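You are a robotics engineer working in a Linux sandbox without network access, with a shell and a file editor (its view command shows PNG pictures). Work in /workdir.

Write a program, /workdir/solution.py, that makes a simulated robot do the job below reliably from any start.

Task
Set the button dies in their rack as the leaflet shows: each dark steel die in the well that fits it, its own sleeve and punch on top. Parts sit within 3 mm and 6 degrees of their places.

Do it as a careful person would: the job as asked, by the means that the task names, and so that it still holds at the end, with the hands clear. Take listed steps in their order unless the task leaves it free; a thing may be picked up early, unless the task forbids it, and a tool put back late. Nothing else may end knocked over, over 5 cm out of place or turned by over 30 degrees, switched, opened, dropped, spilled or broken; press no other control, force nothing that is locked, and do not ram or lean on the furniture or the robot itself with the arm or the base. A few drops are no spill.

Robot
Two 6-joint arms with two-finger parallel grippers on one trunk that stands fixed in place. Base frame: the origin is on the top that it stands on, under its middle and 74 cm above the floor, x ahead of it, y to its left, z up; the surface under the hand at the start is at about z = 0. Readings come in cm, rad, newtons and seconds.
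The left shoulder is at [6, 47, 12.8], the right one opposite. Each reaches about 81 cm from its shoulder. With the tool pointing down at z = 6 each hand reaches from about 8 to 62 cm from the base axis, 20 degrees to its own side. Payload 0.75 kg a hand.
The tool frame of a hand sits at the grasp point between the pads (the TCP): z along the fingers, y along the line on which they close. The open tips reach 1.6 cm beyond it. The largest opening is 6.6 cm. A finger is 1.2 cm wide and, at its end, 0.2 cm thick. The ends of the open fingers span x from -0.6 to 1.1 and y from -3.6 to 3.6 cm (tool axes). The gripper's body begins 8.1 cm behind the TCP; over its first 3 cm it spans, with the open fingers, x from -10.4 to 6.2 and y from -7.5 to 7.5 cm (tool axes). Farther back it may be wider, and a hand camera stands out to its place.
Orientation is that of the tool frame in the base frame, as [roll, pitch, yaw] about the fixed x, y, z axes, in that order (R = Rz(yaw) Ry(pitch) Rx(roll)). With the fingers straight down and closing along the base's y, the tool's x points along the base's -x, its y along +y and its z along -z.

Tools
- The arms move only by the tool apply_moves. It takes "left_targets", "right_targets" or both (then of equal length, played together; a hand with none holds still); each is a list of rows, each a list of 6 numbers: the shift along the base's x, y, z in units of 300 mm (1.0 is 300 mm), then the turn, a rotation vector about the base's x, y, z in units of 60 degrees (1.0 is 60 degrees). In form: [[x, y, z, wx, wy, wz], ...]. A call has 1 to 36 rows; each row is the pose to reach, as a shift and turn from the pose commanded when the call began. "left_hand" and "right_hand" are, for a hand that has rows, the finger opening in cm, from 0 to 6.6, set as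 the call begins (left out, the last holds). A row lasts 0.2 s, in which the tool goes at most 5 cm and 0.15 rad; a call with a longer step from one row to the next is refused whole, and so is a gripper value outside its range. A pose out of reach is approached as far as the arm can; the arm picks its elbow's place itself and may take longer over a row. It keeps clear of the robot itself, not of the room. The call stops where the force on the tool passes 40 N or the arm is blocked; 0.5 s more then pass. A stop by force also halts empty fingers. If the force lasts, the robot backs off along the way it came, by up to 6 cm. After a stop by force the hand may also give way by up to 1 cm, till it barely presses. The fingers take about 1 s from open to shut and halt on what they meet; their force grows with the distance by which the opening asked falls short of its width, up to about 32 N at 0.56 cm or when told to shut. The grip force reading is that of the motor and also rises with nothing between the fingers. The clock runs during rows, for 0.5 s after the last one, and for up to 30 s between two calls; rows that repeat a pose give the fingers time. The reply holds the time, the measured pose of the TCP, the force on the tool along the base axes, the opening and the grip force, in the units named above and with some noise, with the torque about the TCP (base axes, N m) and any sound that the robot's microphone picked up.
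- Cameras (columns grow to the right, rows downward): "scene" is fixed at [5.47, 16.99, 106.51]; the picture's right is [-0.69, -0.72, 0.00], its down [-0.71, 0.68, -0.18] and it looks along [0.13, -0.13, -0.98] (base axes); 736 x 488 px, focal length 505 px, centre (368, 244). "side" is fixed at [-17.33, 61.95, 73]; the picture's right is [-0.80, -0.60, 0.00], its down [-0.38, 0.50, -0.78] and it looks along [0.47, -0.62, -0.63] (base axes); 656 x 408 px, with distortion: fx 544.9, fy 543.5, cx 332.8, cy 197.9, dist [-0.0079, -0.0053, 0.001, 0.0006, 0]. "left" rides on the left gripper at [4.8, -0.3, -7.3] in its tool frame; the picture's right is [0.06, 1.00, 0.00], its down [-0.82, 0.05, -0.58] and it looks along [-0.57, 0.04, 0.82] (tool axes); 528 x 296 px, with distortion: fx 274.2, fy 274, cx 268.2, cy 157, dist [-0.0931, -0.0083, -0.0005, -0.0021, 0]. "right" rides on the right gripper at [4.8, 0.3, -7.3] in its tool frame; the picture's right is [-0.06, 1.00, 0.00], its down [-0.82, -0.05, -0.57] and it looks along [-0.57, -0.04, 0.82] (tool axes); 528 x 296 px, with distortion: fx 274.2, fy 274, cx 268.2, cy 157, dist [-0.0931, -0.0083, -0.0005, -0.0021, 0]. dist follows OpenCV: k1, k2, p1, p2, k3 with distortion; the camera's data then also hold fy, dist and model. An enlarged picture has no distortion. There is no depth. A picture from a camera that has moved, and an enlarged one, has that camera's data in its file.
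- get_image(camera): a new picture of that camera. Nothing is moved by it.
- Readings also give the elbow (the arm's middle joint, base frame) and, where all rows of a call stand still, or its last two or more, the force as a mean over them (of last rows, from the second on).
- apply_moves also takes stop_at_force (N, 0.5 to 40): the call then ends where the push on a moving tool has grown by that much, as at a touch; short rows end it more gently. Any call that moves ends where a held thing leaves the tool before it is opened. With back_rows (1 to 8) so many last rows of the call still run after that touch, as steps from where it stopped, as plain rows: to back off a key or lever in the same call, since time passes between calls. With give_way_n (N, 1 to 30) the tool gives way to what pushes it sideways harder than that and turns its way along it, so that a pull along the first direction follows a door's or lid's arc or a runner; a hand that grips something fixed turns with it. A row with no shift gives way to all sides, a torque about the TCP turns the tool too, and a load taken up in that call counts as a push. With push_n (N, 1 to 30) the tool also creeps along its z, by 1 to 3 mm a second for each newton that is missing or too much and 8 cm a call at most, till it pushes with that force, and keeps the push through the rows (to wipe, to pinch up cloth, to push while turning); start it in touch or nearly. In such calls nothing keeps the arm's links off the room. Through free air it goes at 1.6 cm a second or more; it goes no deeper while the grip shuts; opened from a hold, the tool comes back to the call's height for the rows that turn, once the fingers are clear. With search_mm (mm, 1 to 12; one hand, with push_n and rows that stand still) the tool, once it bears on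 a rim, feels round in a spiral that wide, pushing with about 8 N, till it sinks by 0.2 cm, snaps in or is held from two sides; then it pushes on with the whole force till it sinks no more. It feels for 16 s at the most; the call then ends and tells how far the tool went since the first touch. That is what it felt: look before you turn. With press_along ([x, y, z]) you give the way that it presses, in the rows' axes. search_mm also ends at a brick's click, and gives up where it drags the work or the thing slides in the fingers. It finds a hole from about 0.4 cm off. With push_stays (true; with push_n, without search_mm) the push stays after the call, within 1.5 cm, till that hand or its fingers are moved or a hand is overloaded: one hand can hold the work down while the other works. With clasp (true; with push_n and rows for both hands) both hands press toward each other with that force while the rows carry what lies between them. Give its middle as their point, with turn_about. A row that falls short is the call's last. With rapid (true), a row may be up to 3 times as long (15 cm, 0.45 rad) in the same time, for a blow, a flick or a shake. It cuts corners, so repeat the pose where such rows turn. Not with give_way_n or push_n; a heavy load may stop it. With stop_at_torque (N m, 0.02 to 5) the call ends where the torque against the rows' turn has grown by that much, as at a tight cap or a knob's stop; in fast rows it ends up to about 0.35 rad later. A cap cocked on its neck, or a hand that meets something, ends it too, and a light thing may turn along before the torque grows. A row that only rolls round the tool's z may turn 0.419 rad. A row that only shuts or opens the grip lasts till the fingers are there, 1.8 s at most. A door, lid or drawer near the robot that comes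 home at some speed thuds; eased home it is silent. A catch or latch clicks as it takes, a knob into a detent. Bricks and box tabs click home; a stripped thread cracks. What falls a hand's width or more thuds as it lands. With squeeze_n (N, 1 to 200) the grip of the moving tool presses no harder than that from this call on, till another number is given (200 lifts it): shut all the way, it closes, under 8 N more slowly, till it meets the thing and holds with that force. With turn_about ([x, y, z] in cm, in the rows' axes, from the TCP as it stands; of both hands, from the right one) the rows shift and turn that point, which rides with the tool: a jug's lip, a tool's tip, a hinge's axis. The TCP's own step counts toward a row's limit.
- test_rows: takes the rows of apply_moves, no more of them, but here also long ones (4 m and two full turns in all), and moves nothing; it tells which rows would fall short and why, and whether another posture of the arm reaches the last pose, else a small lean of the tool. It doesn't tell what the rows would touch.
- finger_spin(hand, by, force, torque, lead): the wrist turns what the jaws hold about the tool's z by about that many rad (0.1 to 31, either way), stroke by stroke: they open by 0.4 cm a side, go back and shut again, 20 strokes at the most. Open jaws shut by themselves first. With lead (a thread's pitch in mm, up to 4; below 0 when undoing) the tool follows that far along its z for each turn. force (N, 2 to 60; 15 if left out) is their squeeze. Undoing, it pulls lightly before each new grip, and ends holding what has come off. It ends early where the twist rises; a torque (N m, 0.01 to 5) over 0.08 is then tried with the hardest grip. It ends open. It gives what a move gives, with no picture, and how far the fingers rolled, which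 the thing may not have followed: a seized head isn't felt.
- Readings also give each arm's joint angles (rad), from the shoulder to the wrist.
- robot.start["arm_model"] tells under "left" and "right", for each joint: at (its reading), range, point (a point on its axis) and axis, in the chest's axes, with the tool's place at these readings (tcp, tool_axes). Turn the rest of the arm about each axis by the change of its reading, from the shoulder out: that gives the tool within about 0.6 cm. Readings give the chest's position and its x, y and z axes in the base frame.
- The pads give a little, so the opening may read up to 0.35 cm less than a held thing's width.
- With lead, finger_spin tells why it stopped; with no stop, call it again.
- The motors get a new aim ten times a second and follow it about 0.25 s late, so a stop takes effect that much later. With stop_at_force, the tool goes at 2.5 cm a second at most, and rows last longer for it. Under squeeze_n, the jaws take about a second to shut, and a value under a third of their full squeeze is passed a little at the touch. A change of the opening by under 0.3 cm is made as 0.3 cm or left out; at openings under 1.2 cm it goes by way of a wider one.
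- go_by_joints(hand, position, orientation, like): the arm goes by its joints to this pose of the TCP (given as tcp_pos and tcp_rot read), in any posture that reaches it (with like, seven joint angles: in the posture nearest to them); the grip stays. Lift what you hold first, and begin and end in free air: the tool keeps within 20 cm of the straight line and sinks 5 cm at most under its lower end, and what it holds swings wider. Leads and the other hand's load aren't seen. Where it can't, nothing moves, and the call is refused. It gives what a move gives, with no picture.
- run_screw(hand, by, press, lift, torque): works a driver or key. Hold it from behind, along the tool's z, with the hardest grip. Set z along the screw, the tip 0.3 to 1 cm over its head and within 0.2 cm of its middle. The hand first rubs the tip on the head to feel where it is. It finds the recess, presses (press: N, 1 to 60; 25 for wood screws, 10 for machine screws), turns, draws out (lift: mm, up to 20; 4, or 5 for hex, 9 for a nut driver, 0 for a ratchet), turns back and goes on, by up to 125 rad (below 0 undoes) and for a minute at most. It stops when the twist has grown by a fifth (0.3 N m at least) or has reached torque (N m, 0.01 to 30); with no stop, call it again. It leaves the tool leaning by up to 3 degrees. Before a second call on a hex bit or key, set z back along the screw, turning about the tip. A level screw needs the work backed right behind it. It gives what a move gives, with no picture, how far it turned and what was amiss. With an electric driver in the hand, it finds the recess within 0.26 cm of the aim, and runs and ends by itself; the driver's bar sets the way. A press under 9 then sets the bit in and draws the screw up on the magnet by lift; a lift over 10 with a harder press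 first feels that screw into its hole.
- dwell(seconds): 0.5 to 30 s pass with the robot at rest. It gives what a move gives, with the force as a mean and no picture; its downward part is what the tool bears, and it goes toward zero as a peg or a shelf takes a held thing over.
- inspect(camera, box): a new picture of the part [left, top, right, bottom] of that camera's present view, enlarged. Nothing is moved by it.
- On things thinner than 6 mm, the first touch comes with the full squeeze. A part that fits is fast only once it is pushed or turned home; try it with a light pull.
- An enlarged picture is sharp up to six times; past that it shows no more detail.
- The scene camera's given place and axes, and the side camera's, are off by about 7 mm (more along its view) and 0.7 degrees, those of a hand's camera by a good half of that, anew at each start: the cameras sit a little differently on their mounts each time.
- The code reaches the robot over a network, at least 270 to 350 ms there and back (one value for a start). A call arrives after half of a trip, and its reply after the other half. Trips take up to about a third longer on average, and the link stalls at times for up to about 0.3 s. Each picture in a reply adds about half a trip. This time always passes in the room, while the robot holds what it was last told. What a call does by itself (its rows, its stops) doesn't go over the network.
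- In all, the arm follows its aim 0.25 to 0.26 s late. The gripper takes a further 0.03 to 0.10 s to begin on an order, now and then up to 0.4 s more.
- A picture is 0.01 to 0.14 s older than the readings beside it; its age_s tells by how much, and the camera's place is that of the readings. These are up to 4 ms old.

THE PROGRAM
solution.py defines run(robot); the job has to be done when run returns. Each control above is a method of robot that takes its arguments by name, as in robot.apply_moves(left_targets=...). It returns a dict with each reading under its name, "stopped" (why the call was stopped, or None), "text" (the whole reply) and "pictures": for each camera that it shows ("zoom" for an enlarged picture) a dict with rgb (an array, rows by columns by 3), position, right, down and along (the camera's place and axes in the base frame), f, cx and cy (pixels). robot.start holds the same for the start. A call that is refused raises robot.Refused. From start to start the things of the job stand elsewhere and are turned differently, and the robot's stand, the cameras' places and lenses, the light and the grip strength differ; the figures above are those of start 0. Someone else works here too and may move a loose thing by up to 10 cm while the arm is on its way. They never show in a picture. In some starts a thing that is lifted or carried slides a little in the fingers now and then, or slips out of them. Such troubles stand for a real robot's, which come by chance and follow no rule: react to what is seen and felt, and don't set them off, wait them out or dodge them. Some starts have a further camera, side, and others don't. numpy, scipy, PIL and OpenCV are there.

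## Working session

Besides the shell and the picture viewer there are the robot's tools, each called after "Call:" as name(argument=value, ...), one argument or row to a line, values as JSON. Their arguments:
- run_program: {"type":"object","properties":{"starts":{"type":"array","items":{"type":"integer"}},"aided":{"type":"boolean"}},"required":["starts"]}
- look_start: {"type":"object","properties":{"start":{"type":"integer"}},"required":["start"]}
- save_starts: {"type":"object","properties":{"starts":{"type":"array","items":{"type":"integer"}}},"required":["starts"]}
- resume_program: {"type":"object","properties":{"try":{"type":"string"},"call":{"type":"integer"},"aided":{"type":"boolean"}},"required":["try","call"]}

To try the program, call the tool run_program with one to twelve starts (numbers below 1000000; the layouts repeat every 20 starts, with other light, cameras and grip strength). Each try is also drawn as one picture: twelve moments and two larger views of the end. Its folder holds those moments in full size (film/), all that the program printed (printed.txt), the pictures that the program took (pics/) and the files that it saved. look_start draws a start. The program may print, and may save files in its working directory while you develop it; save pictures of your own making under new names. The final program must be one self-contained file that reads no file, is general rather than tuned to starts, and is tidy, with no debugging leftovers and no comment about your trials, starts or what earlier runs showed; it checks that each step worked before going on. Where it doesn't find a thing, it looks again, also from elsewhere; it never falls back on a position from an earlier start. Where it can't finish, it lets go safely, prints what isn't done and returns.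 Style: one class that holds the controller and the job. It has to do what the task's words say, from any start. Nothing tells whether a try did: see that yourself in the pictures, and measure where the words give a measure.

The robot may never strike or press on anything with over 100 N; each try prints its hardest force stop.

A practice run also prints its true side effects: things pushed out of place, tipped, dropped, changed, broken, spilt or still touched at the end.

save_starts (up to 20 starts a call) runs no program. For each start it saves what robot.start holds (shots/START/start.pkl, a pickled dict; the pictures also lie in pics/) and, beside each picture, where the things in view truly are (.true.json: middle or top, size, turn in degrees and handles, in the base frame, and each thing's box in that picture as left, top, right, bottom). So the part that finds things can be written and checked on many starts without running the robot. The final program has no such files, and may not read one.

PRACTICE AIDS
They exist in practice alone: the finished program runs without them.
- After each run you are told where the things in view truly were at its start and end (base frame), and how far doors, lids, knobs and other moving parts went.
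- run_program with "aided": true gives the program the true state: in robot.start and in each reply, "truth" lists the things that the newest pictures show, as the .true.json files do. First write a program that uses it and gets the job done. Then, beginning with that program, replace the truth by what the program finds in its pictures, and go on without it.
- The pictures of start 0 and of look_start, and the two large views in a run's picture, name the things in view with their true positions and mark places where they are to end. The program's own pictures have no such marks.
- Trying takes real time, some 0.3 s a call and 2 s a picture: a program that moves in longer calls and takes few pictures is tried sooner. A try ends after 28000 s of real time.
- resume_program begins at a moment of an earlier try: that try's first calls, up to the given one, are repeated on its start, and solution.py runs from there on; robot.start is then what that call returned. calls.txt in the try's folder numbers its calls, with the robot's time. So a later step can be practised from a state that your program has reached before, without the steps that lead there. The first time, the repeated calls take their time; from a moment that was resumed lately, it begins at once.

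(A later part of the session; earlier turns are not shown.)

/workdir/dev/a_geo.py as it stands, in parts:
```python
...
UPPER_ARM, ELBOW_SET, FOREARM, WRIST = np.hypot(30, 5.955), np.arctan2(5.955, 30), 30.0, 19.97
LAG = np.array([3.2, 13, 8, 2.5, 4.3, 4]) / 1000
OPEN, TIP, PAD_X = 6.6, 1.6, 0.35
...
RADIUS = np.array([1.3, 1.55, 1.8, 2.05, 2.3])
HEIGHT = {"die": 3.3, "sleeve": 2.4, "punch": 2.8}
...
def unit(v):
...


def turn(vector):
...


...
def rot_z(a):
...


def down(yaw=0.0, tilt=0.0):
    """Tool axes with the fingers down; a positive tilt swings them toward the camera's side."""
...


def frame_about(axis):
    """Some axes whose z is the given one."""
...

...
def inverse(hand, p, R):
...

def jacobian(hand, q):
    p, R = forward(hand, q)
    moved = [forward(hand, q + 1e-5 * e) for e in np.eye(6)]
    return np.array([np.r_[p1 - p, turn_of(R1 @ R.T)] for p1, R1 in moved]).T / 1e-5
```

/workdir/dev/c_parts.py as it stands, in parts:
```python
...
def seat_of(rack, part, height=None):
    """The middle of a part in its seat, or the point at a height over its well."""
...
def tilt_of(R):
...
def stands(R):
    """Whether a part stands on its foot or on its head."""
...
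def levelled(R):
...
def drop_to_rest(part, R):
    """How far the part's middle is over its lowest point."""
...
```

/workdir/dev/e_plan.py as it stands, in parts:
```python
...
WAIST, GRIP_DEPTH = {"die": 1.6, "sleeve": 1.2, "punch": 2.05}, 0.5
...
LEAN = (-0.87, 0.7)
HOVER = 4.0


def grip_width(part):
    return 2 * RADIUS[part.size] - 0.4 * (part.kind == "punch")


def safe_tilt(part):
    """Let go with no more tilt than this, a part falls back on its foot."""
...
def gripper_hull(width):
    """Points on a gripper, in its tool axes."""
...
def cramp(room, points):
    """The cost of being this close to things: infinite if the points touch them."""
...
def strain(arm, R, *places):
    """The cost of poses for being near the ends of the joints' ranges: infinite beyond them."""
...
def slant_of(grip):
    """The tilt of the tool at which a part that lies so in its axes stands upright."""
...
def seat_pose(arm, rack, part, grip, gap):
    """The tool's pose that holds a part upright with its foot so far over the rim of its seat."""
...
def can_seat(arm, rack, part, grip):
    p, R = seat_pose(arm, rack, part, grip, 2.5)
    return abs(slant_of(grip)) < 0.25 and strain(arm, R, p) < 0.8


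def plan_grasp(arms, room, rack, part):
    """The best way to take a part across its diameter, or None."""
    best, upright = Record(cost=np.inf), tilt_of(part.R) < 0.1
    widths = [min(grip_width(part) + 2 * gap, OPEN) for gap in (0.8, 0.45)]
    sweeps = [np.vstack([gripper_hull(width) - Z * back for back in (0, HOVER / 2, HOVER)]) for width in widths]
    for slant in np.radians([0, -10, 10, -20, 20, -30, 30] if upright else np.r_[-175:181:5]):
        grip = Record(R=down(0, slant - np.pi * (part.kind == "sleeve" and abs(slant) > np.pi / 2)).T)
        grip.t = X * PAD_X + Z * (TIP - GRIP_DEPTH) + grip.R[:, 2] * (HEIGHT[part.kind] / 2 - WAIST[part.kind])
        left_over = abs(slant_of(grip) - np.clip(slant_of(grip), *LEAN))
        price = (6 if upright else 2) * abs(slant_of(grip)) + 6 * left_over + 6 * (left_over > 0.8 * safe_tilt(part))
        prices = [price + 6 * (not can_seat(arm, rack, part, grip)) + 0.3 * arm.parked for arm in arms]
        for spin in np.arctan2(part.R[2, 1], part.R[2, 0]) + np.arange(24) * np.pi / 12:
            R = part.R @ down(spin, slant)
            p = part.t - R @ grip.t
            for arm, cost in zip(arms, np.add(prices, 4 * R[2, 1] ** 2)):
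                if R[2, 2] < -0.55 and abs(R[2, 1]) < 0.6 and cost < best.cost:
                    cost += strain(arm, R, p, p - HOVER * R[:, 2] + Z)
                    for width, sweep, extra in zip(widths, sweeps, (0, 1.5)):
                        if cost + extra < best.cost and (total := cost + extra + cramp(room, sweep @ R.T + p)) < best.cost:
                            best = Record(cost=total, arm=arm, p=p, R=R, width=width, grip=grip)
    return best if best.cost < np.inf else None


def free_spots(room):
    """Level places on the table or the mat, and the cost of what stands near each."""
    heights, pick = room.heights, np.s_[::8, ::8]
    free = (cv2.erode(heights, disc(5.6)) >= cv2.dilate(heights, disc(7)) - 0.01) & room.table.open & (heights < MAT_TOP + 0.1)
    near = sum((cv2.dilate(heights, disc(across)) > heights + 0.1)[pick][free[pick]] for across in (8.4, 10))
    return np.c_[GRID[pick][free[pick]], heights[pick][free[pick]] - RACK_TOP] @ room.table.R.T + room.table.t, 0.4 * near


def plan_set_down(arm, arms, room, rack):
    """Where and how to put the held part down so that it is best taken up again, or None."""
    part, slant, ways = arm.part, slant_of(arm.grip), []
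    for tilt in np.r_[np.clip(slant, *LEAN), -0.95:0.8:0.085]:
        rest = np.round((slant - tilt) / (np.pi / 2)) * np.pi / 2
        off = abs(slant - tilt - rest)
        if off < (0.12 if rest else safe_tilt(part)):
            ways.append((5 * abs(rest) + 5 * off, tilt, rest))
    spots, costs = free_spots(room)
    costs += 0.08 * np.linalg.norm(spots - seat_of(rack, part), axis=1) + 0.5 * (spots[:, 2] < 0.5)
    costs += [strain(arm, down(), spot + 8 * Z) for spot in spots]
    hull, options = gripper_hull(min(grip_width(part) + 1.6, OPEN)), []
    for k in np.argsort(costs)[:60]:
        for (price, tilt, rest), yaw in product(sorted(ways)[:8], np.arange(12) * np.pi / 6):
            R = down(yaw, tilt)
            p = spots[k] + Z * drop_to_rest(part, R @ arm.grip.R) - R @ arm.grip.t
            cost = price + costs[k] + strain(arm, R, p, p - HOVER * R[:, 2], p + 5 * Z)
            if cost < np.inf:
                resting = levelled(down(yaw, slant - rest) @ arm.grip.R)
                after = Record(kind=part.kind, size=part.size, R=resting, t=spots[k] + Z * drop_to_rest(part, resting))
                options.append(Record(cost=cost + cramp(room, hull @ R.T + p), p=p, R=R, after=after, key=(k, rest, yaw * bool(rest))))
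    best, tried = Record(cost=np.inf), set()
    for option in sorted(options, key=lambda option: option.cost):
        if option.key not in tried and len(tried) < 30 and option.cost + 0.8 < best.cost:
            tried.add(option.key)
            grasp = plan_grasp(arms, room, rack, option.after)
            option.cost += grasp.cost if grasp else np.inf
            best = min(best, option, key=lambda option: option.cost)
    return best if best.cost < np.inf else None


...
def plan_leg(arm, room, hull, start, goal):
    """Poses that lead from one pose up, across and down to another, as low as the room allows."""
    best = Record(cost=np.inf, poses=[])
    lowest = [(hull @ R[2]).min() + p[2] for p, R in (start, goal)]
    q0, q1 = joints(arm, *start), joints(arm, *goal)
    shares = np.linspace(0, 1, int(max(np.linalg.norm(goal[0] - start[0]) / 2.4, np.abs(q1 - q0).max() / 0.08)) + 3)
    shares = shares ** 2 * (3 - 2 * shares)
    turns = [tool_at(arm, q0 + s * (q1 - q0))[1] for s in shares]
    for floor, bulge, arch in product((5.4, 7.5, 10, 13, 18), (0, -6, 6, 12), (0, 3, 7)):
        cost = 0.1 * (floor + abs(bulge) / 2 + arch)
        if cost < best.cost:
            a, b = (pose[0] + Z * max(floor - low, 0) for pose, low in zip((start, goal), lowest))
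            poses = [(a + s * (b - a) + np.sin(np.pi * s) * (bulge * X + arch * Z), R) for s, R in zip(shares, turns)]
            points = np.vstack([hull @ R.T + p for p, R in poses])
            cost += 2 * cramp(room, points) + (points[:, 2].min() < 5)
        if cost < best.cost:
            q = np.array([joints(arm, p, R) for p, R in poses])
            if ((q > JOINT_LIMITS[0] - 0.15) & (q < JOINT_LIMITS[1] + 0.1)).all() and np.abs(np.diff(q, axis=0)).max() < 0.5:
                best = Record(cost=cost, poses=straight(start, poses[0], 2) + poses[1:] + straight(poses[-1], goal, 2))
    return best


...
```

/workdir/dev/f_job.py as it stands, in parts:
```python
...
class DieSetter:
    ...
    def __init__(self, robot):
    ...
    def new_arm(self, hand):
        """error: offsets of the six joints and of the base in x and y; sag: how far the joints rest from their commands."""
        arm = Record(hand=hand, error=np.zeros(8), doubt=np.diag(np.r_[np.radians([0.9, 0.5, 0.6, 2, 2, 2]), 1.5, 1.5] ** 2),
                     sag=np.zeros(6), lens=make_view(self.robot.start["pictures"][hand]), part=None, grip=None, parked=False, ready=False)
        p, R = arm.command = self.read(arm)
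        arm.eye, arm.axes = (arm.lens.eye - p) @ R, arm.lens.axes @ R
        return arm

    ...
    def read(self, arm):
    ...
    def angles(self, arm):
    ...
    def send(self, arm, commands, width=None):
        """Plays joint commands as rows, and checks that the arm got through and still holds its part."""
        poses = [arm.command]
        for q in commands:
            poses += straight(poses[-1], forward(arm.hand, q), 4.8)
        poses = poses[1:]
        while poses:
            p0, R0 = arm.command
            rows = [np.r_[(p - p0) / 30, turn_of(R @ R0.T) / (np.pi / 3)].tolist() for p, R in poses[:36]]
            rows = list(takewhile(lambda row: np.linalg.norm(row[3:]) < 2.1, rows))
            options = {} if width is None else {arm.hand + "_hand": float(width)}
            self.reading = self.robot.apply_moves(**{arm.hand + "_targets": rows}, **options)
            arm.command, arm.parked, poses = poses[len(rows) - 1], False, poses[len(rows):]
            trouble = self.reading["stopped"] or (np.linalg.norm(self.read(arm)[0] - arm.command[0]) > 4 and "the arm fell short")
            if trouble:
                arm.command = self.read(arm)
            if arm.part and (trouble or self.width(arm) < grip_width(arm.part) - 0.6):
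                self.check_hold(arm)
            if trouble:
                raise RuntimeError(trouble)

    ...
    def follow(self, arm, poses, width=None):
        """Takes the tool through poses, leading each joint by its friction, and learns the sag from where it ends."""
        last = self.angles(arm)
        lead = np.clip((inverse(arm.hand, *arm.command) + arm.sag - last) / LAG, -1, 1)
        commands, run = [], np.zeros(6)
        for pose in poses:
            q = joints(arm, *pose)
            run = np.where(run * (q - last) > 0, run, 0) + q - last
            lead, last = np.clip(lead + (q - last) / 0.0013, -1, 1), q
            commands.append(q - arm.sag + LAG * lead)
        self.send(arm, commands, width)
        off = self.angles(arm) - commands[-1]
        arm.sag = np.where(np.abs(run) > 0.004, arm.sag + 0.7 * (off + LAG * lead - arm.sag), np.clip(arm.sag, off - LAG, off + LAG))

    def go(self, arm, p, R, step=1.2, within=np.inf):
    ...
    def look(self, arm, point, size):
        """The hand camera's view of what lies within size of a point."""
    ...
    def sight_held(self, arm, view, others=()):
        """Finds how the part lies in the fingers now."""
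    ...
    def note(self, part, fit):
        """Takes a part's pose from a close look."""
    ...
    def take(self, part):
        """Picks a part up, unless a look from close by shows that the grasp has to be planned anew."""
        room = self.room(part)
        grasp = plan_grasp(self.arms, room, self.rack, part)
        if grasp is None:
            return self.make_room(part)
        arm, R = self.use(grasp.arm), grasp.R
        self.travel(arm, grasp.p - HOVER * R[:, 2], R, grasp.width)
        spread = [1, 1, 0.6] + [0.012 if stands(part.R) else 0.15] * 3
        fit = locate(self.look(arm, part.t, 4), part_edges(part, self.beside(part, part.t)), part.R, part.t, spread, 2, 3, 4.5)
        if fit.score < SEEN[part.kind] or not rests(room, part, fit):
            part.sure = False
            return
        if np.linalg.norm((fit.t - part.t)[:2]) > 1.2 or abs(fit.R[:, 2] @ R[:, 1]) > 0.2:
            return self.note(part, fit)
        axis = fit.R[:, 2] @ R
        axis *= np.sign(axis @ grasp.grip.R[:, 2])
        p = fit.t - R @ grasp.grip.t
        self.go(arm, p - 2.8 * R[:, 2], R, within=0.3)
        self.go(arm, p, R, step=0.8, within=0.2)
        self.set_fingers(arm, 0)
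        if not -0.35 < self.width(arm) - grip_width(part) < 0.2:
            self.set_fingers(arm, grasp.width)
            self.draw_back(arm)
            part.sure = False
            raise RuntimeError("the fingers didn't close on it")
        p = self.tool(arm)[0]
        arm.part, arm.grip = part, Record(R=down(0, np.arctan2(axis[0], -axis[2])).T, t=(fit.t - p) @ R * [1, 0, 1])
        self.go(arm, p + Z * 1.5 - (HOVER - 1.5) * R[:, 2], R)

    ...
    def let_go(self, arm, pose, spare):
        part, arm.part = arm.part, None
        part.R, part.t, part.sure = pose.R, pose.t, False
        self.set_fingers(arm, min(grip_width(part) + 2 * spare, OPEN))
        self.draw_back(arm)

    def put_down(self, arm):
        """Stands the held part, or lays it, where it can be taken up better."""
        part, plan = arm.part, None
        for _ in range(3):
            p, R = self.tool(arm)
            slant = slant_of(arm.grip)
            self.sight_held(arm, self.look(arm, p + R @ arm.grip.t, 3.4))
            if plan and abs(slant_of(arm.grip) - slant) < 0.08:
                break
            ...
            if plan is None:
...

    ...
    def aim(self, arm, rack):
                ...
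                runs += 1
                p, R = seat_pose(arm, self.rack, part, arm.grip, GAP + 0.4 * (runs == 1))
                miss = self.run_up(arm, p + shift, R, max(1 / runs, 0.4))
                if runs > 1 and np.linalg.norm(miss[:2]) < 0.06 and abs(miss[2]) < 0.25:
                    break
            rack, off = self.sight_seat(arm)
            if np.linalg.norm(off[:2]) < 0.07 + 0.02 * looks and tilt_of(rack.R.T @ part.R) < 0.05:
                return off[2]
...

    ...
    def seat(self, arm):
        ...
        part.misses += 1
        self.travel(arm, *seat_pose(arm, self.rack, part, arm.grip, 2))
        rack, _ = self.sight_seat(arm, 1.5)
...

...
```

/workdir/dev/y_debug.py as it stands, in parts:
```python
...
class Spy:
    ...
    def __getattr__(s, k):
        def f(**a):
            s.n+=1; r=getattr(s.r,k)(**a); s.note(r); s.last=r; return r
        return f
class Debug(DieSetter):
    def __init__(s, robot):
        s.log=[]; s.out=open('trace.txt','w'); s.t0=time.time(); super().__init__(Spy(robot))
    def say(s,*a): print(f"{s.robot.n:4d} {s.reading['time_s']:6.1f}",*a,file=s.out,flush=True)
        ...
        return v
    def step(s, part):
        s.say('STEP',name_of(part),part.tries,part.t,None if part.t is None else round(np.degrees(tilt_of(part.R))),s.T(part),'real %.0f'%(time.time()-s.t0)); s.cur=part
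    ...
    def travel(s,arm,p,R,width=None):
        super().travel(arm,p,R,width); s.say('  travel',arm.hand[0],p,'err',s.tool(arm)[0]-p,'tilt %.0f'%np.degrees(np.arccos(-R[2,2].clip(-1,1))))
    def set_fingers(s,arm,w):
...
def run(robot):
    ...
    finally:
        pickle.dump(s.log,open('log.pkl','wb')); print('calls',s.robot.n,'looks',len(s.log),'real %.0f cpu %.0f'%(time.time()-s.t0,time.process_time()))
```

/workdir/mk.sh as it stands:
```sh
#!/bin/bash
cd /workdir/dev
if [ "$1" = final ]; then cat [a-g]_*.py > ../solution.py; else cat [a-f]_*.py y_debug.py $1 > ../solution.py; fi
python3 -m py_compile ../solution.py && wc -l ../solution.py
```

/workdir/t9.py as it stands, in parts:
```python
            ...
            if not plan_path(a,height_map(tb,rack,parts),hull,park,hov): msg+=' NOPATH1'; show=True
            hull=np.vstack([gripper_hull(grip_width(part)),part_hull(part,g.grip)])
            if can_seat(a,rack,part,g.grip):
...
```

```bash
cd /workdir && python3 - <<'E'
import re
p='dev/e_plan.py'; s=open(p).read()
s=s.replace('''def grip_width(part):
    return 2 * RADIUS[part.size] - 0.4 * (part.kind == "punch")
''','''def by_ends(grip):
    """Whether a part that lies so in the tool's axes has its end faces to the pads."""
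    return abs(grip.R[1, 2]) > 0.7


def grip_width(part, grip):
    return HEIGHT[part.kind] if by_ends(grip) else 2 * RADIUS[part.size] - 0.4 * (part.kind == "punch")
''')
s=s.replace('''    return abs(slant_of(grip)) < 0.25 and strain(arm, R, p) < 0.8
''','''    return not by_ends(grip) and abs(slant_of(grip)) < 0.25 and strain(arm, R, p) < 0.8
''')
a=s.index('def plan_grasp'); b=s.index('def free_spots')
s=s[:a]+'''def grips(part):
    """The ways in which a part may lie in the tool's axes once it is taken, each with its cost."""
    upright, pad = tilt_of(part.R) < 0.1, X * PAD_X + Z * (TIP - GRIP_DEPTH)
    for slant, shallow in product(np.radians([0, -10, 10, -20, 20, -30, 30] if upright else np.r_[-175:181:5]), (0, 0.45)):
        if not shallow or stands(part.R) and part.kind != "punch":
            R = down(0, slant).T
            grip = Record(R=R, t=pad + R[:, 2] * (HEIGHT[part.kind] / 2 - WAIST[part.kind]) + Z * shallow, turn=R.T)
            if part.kind == "sleeve" and abs(slant) > np.pi / 2:
                grip.R, slant = down(0, slant - np.pi).T, slant - np.pi * np.sign(slant)
            left_over = abs(slant - np.clip(slant, *LEAN))
            yield (6 if upright else 2) * abs(slant) + 6 * left_over + 6 * (left_over > 0.8 * safe_tilt(part)) + 6 * shallow, grip
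    for side in (-1, 1) if abs(part.R[2, 2]) < 0.4 else ():
        R = turn(X * side * np.pi / 2)
        yield 16, Record(R=R, t=pad + Z * (RADIUS[part.size] - 0.25) * (part.kind == "sleeve"), turn=R.T)


def plan_grasp(arms, room, rack, part):
    """The best way to take a part, or None."""
    best, sweeps = Record(cost=np.inf), {}
    for price, grip in sorted(grips(part), key=lambda way: way[0]):
        widths = [min(grip_width(part, grip) + 2 * gap, OPEN) for gap in (0.8, 0.45)]
        for width in set(widths) - set(sweeps):
            sweeps[width] = np.vstack([gripper_hull(width) - Z * back for back in (0, HOVER / 2, HOVER)])
        prices = [price + 6 * (not can_seat(arm, rack, part, grip)) + 0.3 * arm.parked for arm in arms]
        for spin in np.arctan2(part.R[2, 1], part.R[2, 0]) + np.arange(24) * np.pi / 12:
            R = part.R @ rot_z(spin) @ grip.turn
            p = part.t - R @ grip.t
            for arm, cost in zip(arms, np.add(prices, 4 * R[2, 1] ** 2 + by_ends(grip) * (1 + R[2, 2]))):
                if R[2, 2] < -0.55 and abs(R[2, 1]) < 0.6 and cost < best.cost:
                    cost += strain(arm, R, p, p - HOVER * R[:, 2] + Z)
                    for width, extra in zip(widths, (0, 1.5)):
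                        if cost + extra < best.cost and (total := cost + extra + cramp(room, sweeps[width] @ R.T + p)) < best.cost:
                            best = Record(cost=total, arm=arm, p=p, R=R, width=width, grip=grip)
    return best if best.cost < np.inf else None


'''+s[b:]
a=s.index('def plan_set_down'); b=s.index('    best, tried = Record')
s=s[:a]+'''def plan_set_down(arm, arms, room, rack):
    """Where and how to put the held part down so that it is best taken up again, or None."""
    part, ways = arm.part, []
    for tilt in np.r_[np.clip(slant_of(arm.grip), *LEAN), -0.95:0.8:0.085]:
        axis = down(0, tilt) @ arm.grip.R[:, 2]
        rest = unit(axis * ([0, 0, 1] if abs(axis[2]) > 0.7 else [1, 1, 0]))
        off = np.linalg.norm(axis - rest)
        if off < (safe_tilt(part) if rest[2] > 0 else 0.12):
            ways.append((8 * (1 - rest[2]) + 5 * off + 0.1 * abs(tilt), tilt, rest))
    spots, costs = free_spots(room)
    costs += 0.08 * np.linalg.norm(spots - seat_of(rack, part), axis=1) + 0.5 * (spots[:, 2] < 0.5)
    costs += [strain(arm, down(), spot + 8 * Z) for spot in spots]
    hull, options = gripper_hull(min(grip_width(part, arm.grip) + 1.6, OPEN)), []
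    for k in np.argsort(costs)[:60]:
        for (price, tilt, rest), yaw in product(sorted(ways, key=lambda way: way[0])[:8], np.arange(12) * np.pi / 6):
            R = down(yaw, tilt)
            p = spots[k] + Z * drop_to_rest(part, R @ arm.grip.R) - R @ arm.grip.t
            cost = price + costs[k] + strain(arm, R, p, p - HOVER * R[:, 2], p + 5 * Z)
            if cost < np.inf:
                resting = levelled(frame_about(rot_z(yaw) @ rest))
                after = Record(kind=part.kind, size=part.size, R=resting, t=spots[k] + Z * drop_to_rest(part, resting))
                options.append(Record(cost=cost + cramp(room, hull @ R.T + p), p=p, R=R, after=after, key=(k, *resting[:, 2].round(1))))
'''+s[b:]
s=s.replace('''product((5.4, 7.5, 10, 13, 18), (0, -6, 6, 12), (0, 3, 7))''','''product((5.6, 6.5, 7.5, 9, 10.5, 13, 18), (0, -6, 6, 12), (0, 3, 7))''')
s=s.replace('''            cost += 2 * cramp(room, points) + (points[:, 2].min() < 5)
''','''            cost += 2 * cramp(room, points) + min(cramp(room, points - Z * DIP), 4) + (points[:, 2].min() < 5)
''')
s=s.replace('''HOVER = 4.0
''','''# How far over a grasp the hand waits, and how far it may dip under its way while it travels.
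HOVER, DIP = 4.0, 1.0
''')
open(p,'w').write(s)

p='dev/a_geo.py'; s=open(p).read()
s=s.replace('''def jacobian(hand, q):''','''def outreach(q):
    """How far the wrist stands out from the shoulder."""
    return UPPER_ARM * np.sin(q[1] + ELBOW_SET) + FOREARM * np.sin(q[1] + q[2])


def jacobian(hand, q):''')
open(p,'w').write(s)

p='dev/f_job.py'; s=open(p).read()
s=s.replace('''        """error: offsets of the six joints and of the base in x and y; sag: how far the joints rest from their commands."""''',
'''        """error: offsets of the six joints and of the base in x and y; sag: how far the joints rest from their commands;
        droop: how that grows as the arm reaches out."""''')
s=s.replace('''sag=np.zeros(6), lens=''','''sag=np.zeros(6), droop=np.array([0, 0.0008, 0, 0, 0, 0]), lens=''')
s=s.replace('''        last = self.angles(arm)
        lead =''','''        first = last = self.angles(arm)
        lead =''')
s=s.replace('''            commands.append(q - arm.sag + LAG * lead)
        self.send(arm, commands, width)
        off = self.angles(arm) - commands[-1]
        arm.sag = np.where(np.abs(run) > 0.004, arm.sag + 0.7 * (off + LAG * lead - arm.sag), np.clip(arm.sag, off - LAG, off + LAG))
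''','''            out = outreach(q) - outreach(first)
            sag = arm.sag + arm.droop * out
            commands.append(q - sag + LAG * lead)
        self.send(arm, commands, width)
        off = self.angles(arm) - commands[-1]
        miss = np.where(np.abs(run) > 0.004, 0.7 * (off + LAG * lead - sag), np.clip(sag, off - LAG, off + LAG) - sag)
        arm.sag = sag + miss
        arm.droop[1:3] += miss[1:3] * out / (out ** 2 + 30 ** 2)
''')
s=s.replace('self.width(arm) < grip_width(arm.part) - 0.6','self.width(arm) < grip_width(arm.part, arm.grip) - 0.6')
s=s.replace('''        if np.linalg.norm((fit.t - part.t)[:2]) > 1.2 or abs(fit.R[:, 2] @ R[:, 1]) > 0.2:
            return self.note(part, fit)
        axis = fit.R[:, 2] @ R
        axis *= np.sign(axis @ grasp.grip.R[:, 2])
''','''        axis = fit.R[:, 2] @ R
        axis *= np.sign(axis @ grasp.grip.R[:, 2])
        clamped = unit(axis * ([0, 1, 0] if by_ends(grasp.grip) else [1, 0, 1]))
        if np.linalg.norm((fit.t - part.t)[:2]) > 1.2 or np.linalg.norm(axis - clamped) > 0.2:
            return self.note(part, fit)
''')
s=s.replace('self.width(arm) - grip_width(part) < 0.2','self.width(arm) - grip_width(part, grasp.grip) < 0.2')
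s=s.replace('Record(R=down(0, np.arctan2(axis[0], -axis[2])).T, t=(fit.t - p) @ R * [1, 0, 1])','Record(R=frame_about(clamped), t=(fit.t - p) @ R * [1, 0, 1])')
s=s.replace('min(grip_width(part) + 2 * spare, OPEN)','min(grip_width(part, arm.grip) + 2 * spare, OPEN)')
s=s.replace('''            slant = slant_of(arm.grip)
            self.sight_held(arm, self.look(arm, p + R @ arm.grip.t, 3.4))
            if plan and abs(slant_of(arm.grip) - slant) < 0.08:''','''            axis = arm.grip.R[:, 2]
            self.sight_held(arm, self.look(arm, p + R @ arm.grip.t, 3.4))
            if plan and np.linalg.norm(arm.grip.R[:, 2] - axis) < 0.08:''')
s=s.replace('seat_pose(arm, self.rack, part, arm.grip, 2))','seat_pose(arm, self.rack, part, arm.grip, 2.2))')
s=s.replace('GAP + 0.4 * (runs == 1)','GAP + 0.6 * (runs == 1)')
s=s.replace('np.linalg.norm(miss[:2]) < 0.06 and','np.linalg.norm(miss[:2]) < 0.05 + 0.005 * runs and')
s=s.replace('np.linalg.norm(off[:2]) < 0.07 + 0.02 * looks','np.linalg.norm(off[:2]) < 0.08 + 0.02 * looks')
open(p,'w').write(s)

p='dev/y_debug.py'; s=open(p).read()
s=s.replace("s.n+=1; r=getattr(s.r,k)(**a); s.note(r); s.last=r; return r","s.n+=1; r=getattr(s.r,k)(**a); s.note(r); s.last=r\n            if r.get('stopped'): s.owner.say('  STOPPED',k,r['stopped'])\n            return r")
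s=s.replace("super().__init__(Spy(robot))","s.moves=[]; super().__init__(Spy(robot)); s.robot.owner=s")
s=s.replace("    def step(s, part):","""    def send(s,arm,commands,width=None):
        import sys
        e=dict(tag=sys._getframe(2).f_code.co_name,by=sys._getframe(1).f_code.co_name,n=s.robot.n,hand=arm.hand,q0=s.angles(arm),c0=inverse(arm.hand,*arm.command),cmd=np.array(commands),held=arm.part and (arm.part.kind,arm.part.size),sag=arm.sag.copy(),droop=arm.droop.copy())
        super().send(arm,commands,width); e['q1']=s.angles(arm); e['F']=s.reading[arm.hand+'_force']; s.moves.append(e)
    def step(s, part):""")
s=s.replace("pickle.dump(s.log,open('log.pkl','wb'));","pickle.dump(s.log,open('log.pkl','wb')); pickle.dump(s.moves,open('moves.pkl','wb'));")
s=s.replace("'tilt %.0f'%np.degrees(np.arccos(-R[2,2].clip(-1,1))))","'tilt %.0f'%np.degrees(np.arccos(-R[2,2].clip(-1,1))),'droop',arm.droop[1:3]*1000)")
open(p,'w').write(s)
E
sed -i 's/gripper_hull(grip_width(part))/gripper_hull(grip_width(part,g.grip))/' t9.py
./mk.sh && (python3 t9.py "range(10)" > o0.txt & python3 t9.py "range(10,20)" > o1.txt; wait; cat o0.txt o1.txt)
```

```text
1420 ../solution.py
0 [30. -2.] relays 3 t6 
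    die1(31,-30,0) r:sl-10 roll0 c1.2/0 
    die3(22,17,0) l:sl-10 roll0 c1.1/0 
    punch1(37,-22,0) r:sl-10 roll0 c1.1/0 
    punch3(37,38,88) l:sl35 roll-0 c7.6/0 >(21,6,0|0) r:sl0 roll0 c0.0/0
1 [30. -2.] relays 3 t7 
    die1(45,-30,89) r:sl85 roll0 c20.8/0.3 >(21,-6,90|91) r:sl35 roll0 c7.6/0 >(21,-6,0|0) l:sl0 roll0 c0.0/0 
    die3(40,2,0) r:sl-10 roll0 c1.1/0 
    punch1(38,-22,0) r:sl-10 roll0 c1.1/0 
    punch3(38,33,0) l:sl-10 roll0 c1.1/0
2 [30.  3.] relays 3 t6 
    die1(46,-30,91) r:sl-60 roll15 c9.8/0.3 >(21,4,0|15) l:sl0 roll0 c0.0/0 
    sleeve1(21,42,92) l:sl-65 roll-15 c11.2/1 >(40,15,0|11) l:sl0 roll0 c0.0/0 
    sleeve2(33,-30,0) r:sl-10 roll0 c1.6/0.3 
    sleeve4(22,26,0) l:sl-10 roll0 c1.4/0.3 
    punch2(39,-6,0) r:sl-10 roll0 c1.1/0
3 [25. -2.] relays 4 t8 
    die1(41,-16,74) r:sl85 roll-0 c20.2/0.3 >(16,4,90|91) l:sl40 roll0 c8.1/0 >(16,9,0|0) l:sl0 roll0 c0.0/0 
    punch3(16,26,0) l:sl-10 roll0 c1.1/0 
    punch4(15,-31,0) r:sl10 roll0 c1.0/0
4 [25. -2.] relays 4 t8 
    sleeve0(37,-14,0) r:sl-10 roll0 c1.1/0 
    punch0(39,-7,86) r:sl95 roll-0 c21.6/0.3 >(16,5,90|91) l:sl40 roll0 c8.4/0.3 >(21,18,0|0) l:sl0 roll0 c0.0/0 
    punch3(35,37,77) l:sl25 roll0 c7.2/0 >(35,2,0|0) r:sl0 roll0 c0.5/0
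5 [35. -7.] relays 4 t8 
    die2(39,20,0) l:sl-10 roll0 c1.1/0 
    die3(45,3,0) l:sl-10 roll0 c7.1/0 >(16,-7,0|0) r:sl0 roll0 c0.0/0 
    punch3(48,32,88) l:sl35 roll-0 c7.5/0 >(26,-4,0|0) r:sl0 roll0 c0.0/0
6 [30.  3.] relays 7 t14 
    die0(45,-3,85) r:sl95 roll-0 c21.6/0.3 >(21,4,90|91) r:sl35 roll0 c8.5/0.3 >(19,4,0|0) l:sl0 roll0 c0.0/0 
    die1(45,-9,72) r:sl80 roll0 c20.2/1 >(21,4,90|91) r:sl35 roll0 c8.2/0 >(19,4,0|0) l:sl0 roll0 c0.0/0 
    sleeve1(44,14,33) l:sl35 roll-0 c8.5/1 >(21,4,0|0) l:sl0 roll0 c0.0/0 
    sleeve2(27,-30,0) r:sl-10 roll0 c1.5/0.3 
    sleeve4(21,20,0) l:sl-10 roll0 c1.1/0
7 [25. -2.] relays 4 t7 
    die2(24,37,89) l:sl35 roll-15 c8.1/0.3 >(16,-4,0|0) l:sl0 roll0 c0.0/0 
    sleeve1(14,36,91) l:sl55 roll15 c13.1/3 >(35,13,0|12) l:sl0 roll0 c0.0/0 
    punch3(17,23,0) l:sl-10 roll0 c1.1/0
8 [30.  8.] relays 6 t11 
    sleeve1(23,47,91) l:sl-55 roll15 c9.9/1 >(21,14,0|1) l:sl0 roll0 c0.0/0 
    punch1(44,9,88) l:sl95 roll0 c21.6/0.3 >(21,14,90|91) l:sl35 roll0 c7.6/0 >(21,15,0|0) l:sl0 roll0 c0.0/0
9 [30. -2.] relays 3 t6 
    die1(30,-37,0) r:sl-10 roll0 c1.3/0 
    punch0(44,5,77) l:sl80 roll-0 c20.2/1 >(40,10,90|86) l:sl40 roll0 c8.0/0.3 >(40,9,0|0) l:sl0 roll0 c0.0/0 
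    punch1(23,-17,0) r:sl-10 roll0 c1.1/0 
    punch3(29,25,0) l:sl-10 roll0 c1.0/0
10 [30. -2.] relays 1 t2 
    die1(38,-28,0) r:sl-10 roll0 c1.0/0 
    punch1(39,-13,0) r:sl-10 roll0 c1.0/0 
    punch3(21,31,0) l:sl-10 roll0 c1.1/0
11 [35.  8.] relays 4 t8 
    sleeve0(44,2,0) l:sl-10 roll0 c1.1/0 
    sleeve3(35,-18,0) r:sl-10 roll0 c1.0/0 
    sleeve4(46,38,0) l:sl-10 roll0 c1.1/0 
    punch1(27,-7,0) l:sl-10 roll0 c1.1/0 
    punch2(49,17,80) l:sl85 roll0 c20.2/0.3 >(45,12,90|91) l:sl40 roll0 c8.0/0.3 >(26,11,0|0) l:sl0 roll0 c0.0/0
12 [25. -2.] relays 4 t7 
    sleeve0(40,-17,92) r:sl55 roll-0 c10.0/0.3 >(16,-9,0|12) l:sl0 roll0 c0.4/0 
    punch3(30,37,88) l:sl35 roll-0 c7.7/0 >(35,2,0|3) r:sl0 roll0 c0.6/0
13 [35. -7.] relays 7 t15 
    die0(46,-5,0) r:sl-10 roll0 c1.1/0 
    die2(28,33,88) l:sl35 roll0 c7.7/0 >(35,13,0|0) l:sl-10 roll0 c1.1/0 
    sleeve0(46,3,0) l:sl-10 roll0 c1.1/0 
    punch1(49,-12,85) r:sl180 roll5 c25.3/3 >(26,-3,90|90) r:sl35 roll0 c7.6/0 >(26,-3,0|0) r:sl0 roll0 c0.0/0
14 [35.  3.] relays 6 t12 
    sleeve2(40,-30,0) r:sl-10 roll0 c2.3/1 
    punch3(32,41,83) l:sl30 roll-0 c7.4/0 >(26,-1,0|0) r:sl0 roll0 c0.0/0
15 [35.  8.] relays 4 t8 
    sleeve3(26,-22,0) r:sl-10 roll0 c1.4/0.3 
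    sleeve4(38,34,0) l:sl-10 roll0 c1.1/0 
    punch0(46,-4,0) r:sl-10 roll0 c7.1/0 >(26,1,0|0) l:sl0 roll0 c0.0/0 
    punch4(50,-25,78) r:sl-55 roll15 c9.3/0 >(37,-12,0|1) r:sl0 roll0 c0.0/0
16 [35. -2.] relays 3 t6 
    die1(43,-28,0) r:sl-10 roll0 c1.1/0 
    die3(44,-2,0) r:sl-10 roll0 c1.1/0 
    punch3(51,34,75) l:sl-50 roll-14 c8.1/0 >(26,1,0|0) r:sl0 roll0 c0.0/0
17 [30. -2.] relays 2 t4 
    die1(22,-26,0) r:sl-10 roll0 c1.1/0 
    sleeve0(23,-10,0) l:sl10 roll0 c2.1/0.3 
    punch1(40,0,0) r:sl-10 roll0 c1.1/0 
    punch3(23,20,0) l:sl-10 roll0 c1.1/0
18 [30. -2.] relays 2 t4 
    die1(38,-27,0) r:sl-10 roll0 c1.1/0 
    die3(39,11,0) l:sl-10 roll0 c1.1/0 
    punch1(33,-22,0) r:sl-10 roll0 c1.1/0 
    punch3(37,33,0) l:sl-10 roll0 c1.1/0
19 [35.  3.] relays 4 t8 
    sleeve1(41,42,91) l:sl35 roll-0 c7.6/0 >(45,10,0|0) l:sl0 roll0 c0.1/0 
    sleeve2(45,-19,0) r:sl-10 roll0 c1.1/0 
    punch0(45,-4,0) r:sl-10 roll0 c7.1/0 >(26,-2,0|0) l:sl0 roll0 c0.0/0 
    punch3(28,37,0) l:sl-10 roll0 c1.1/0
```

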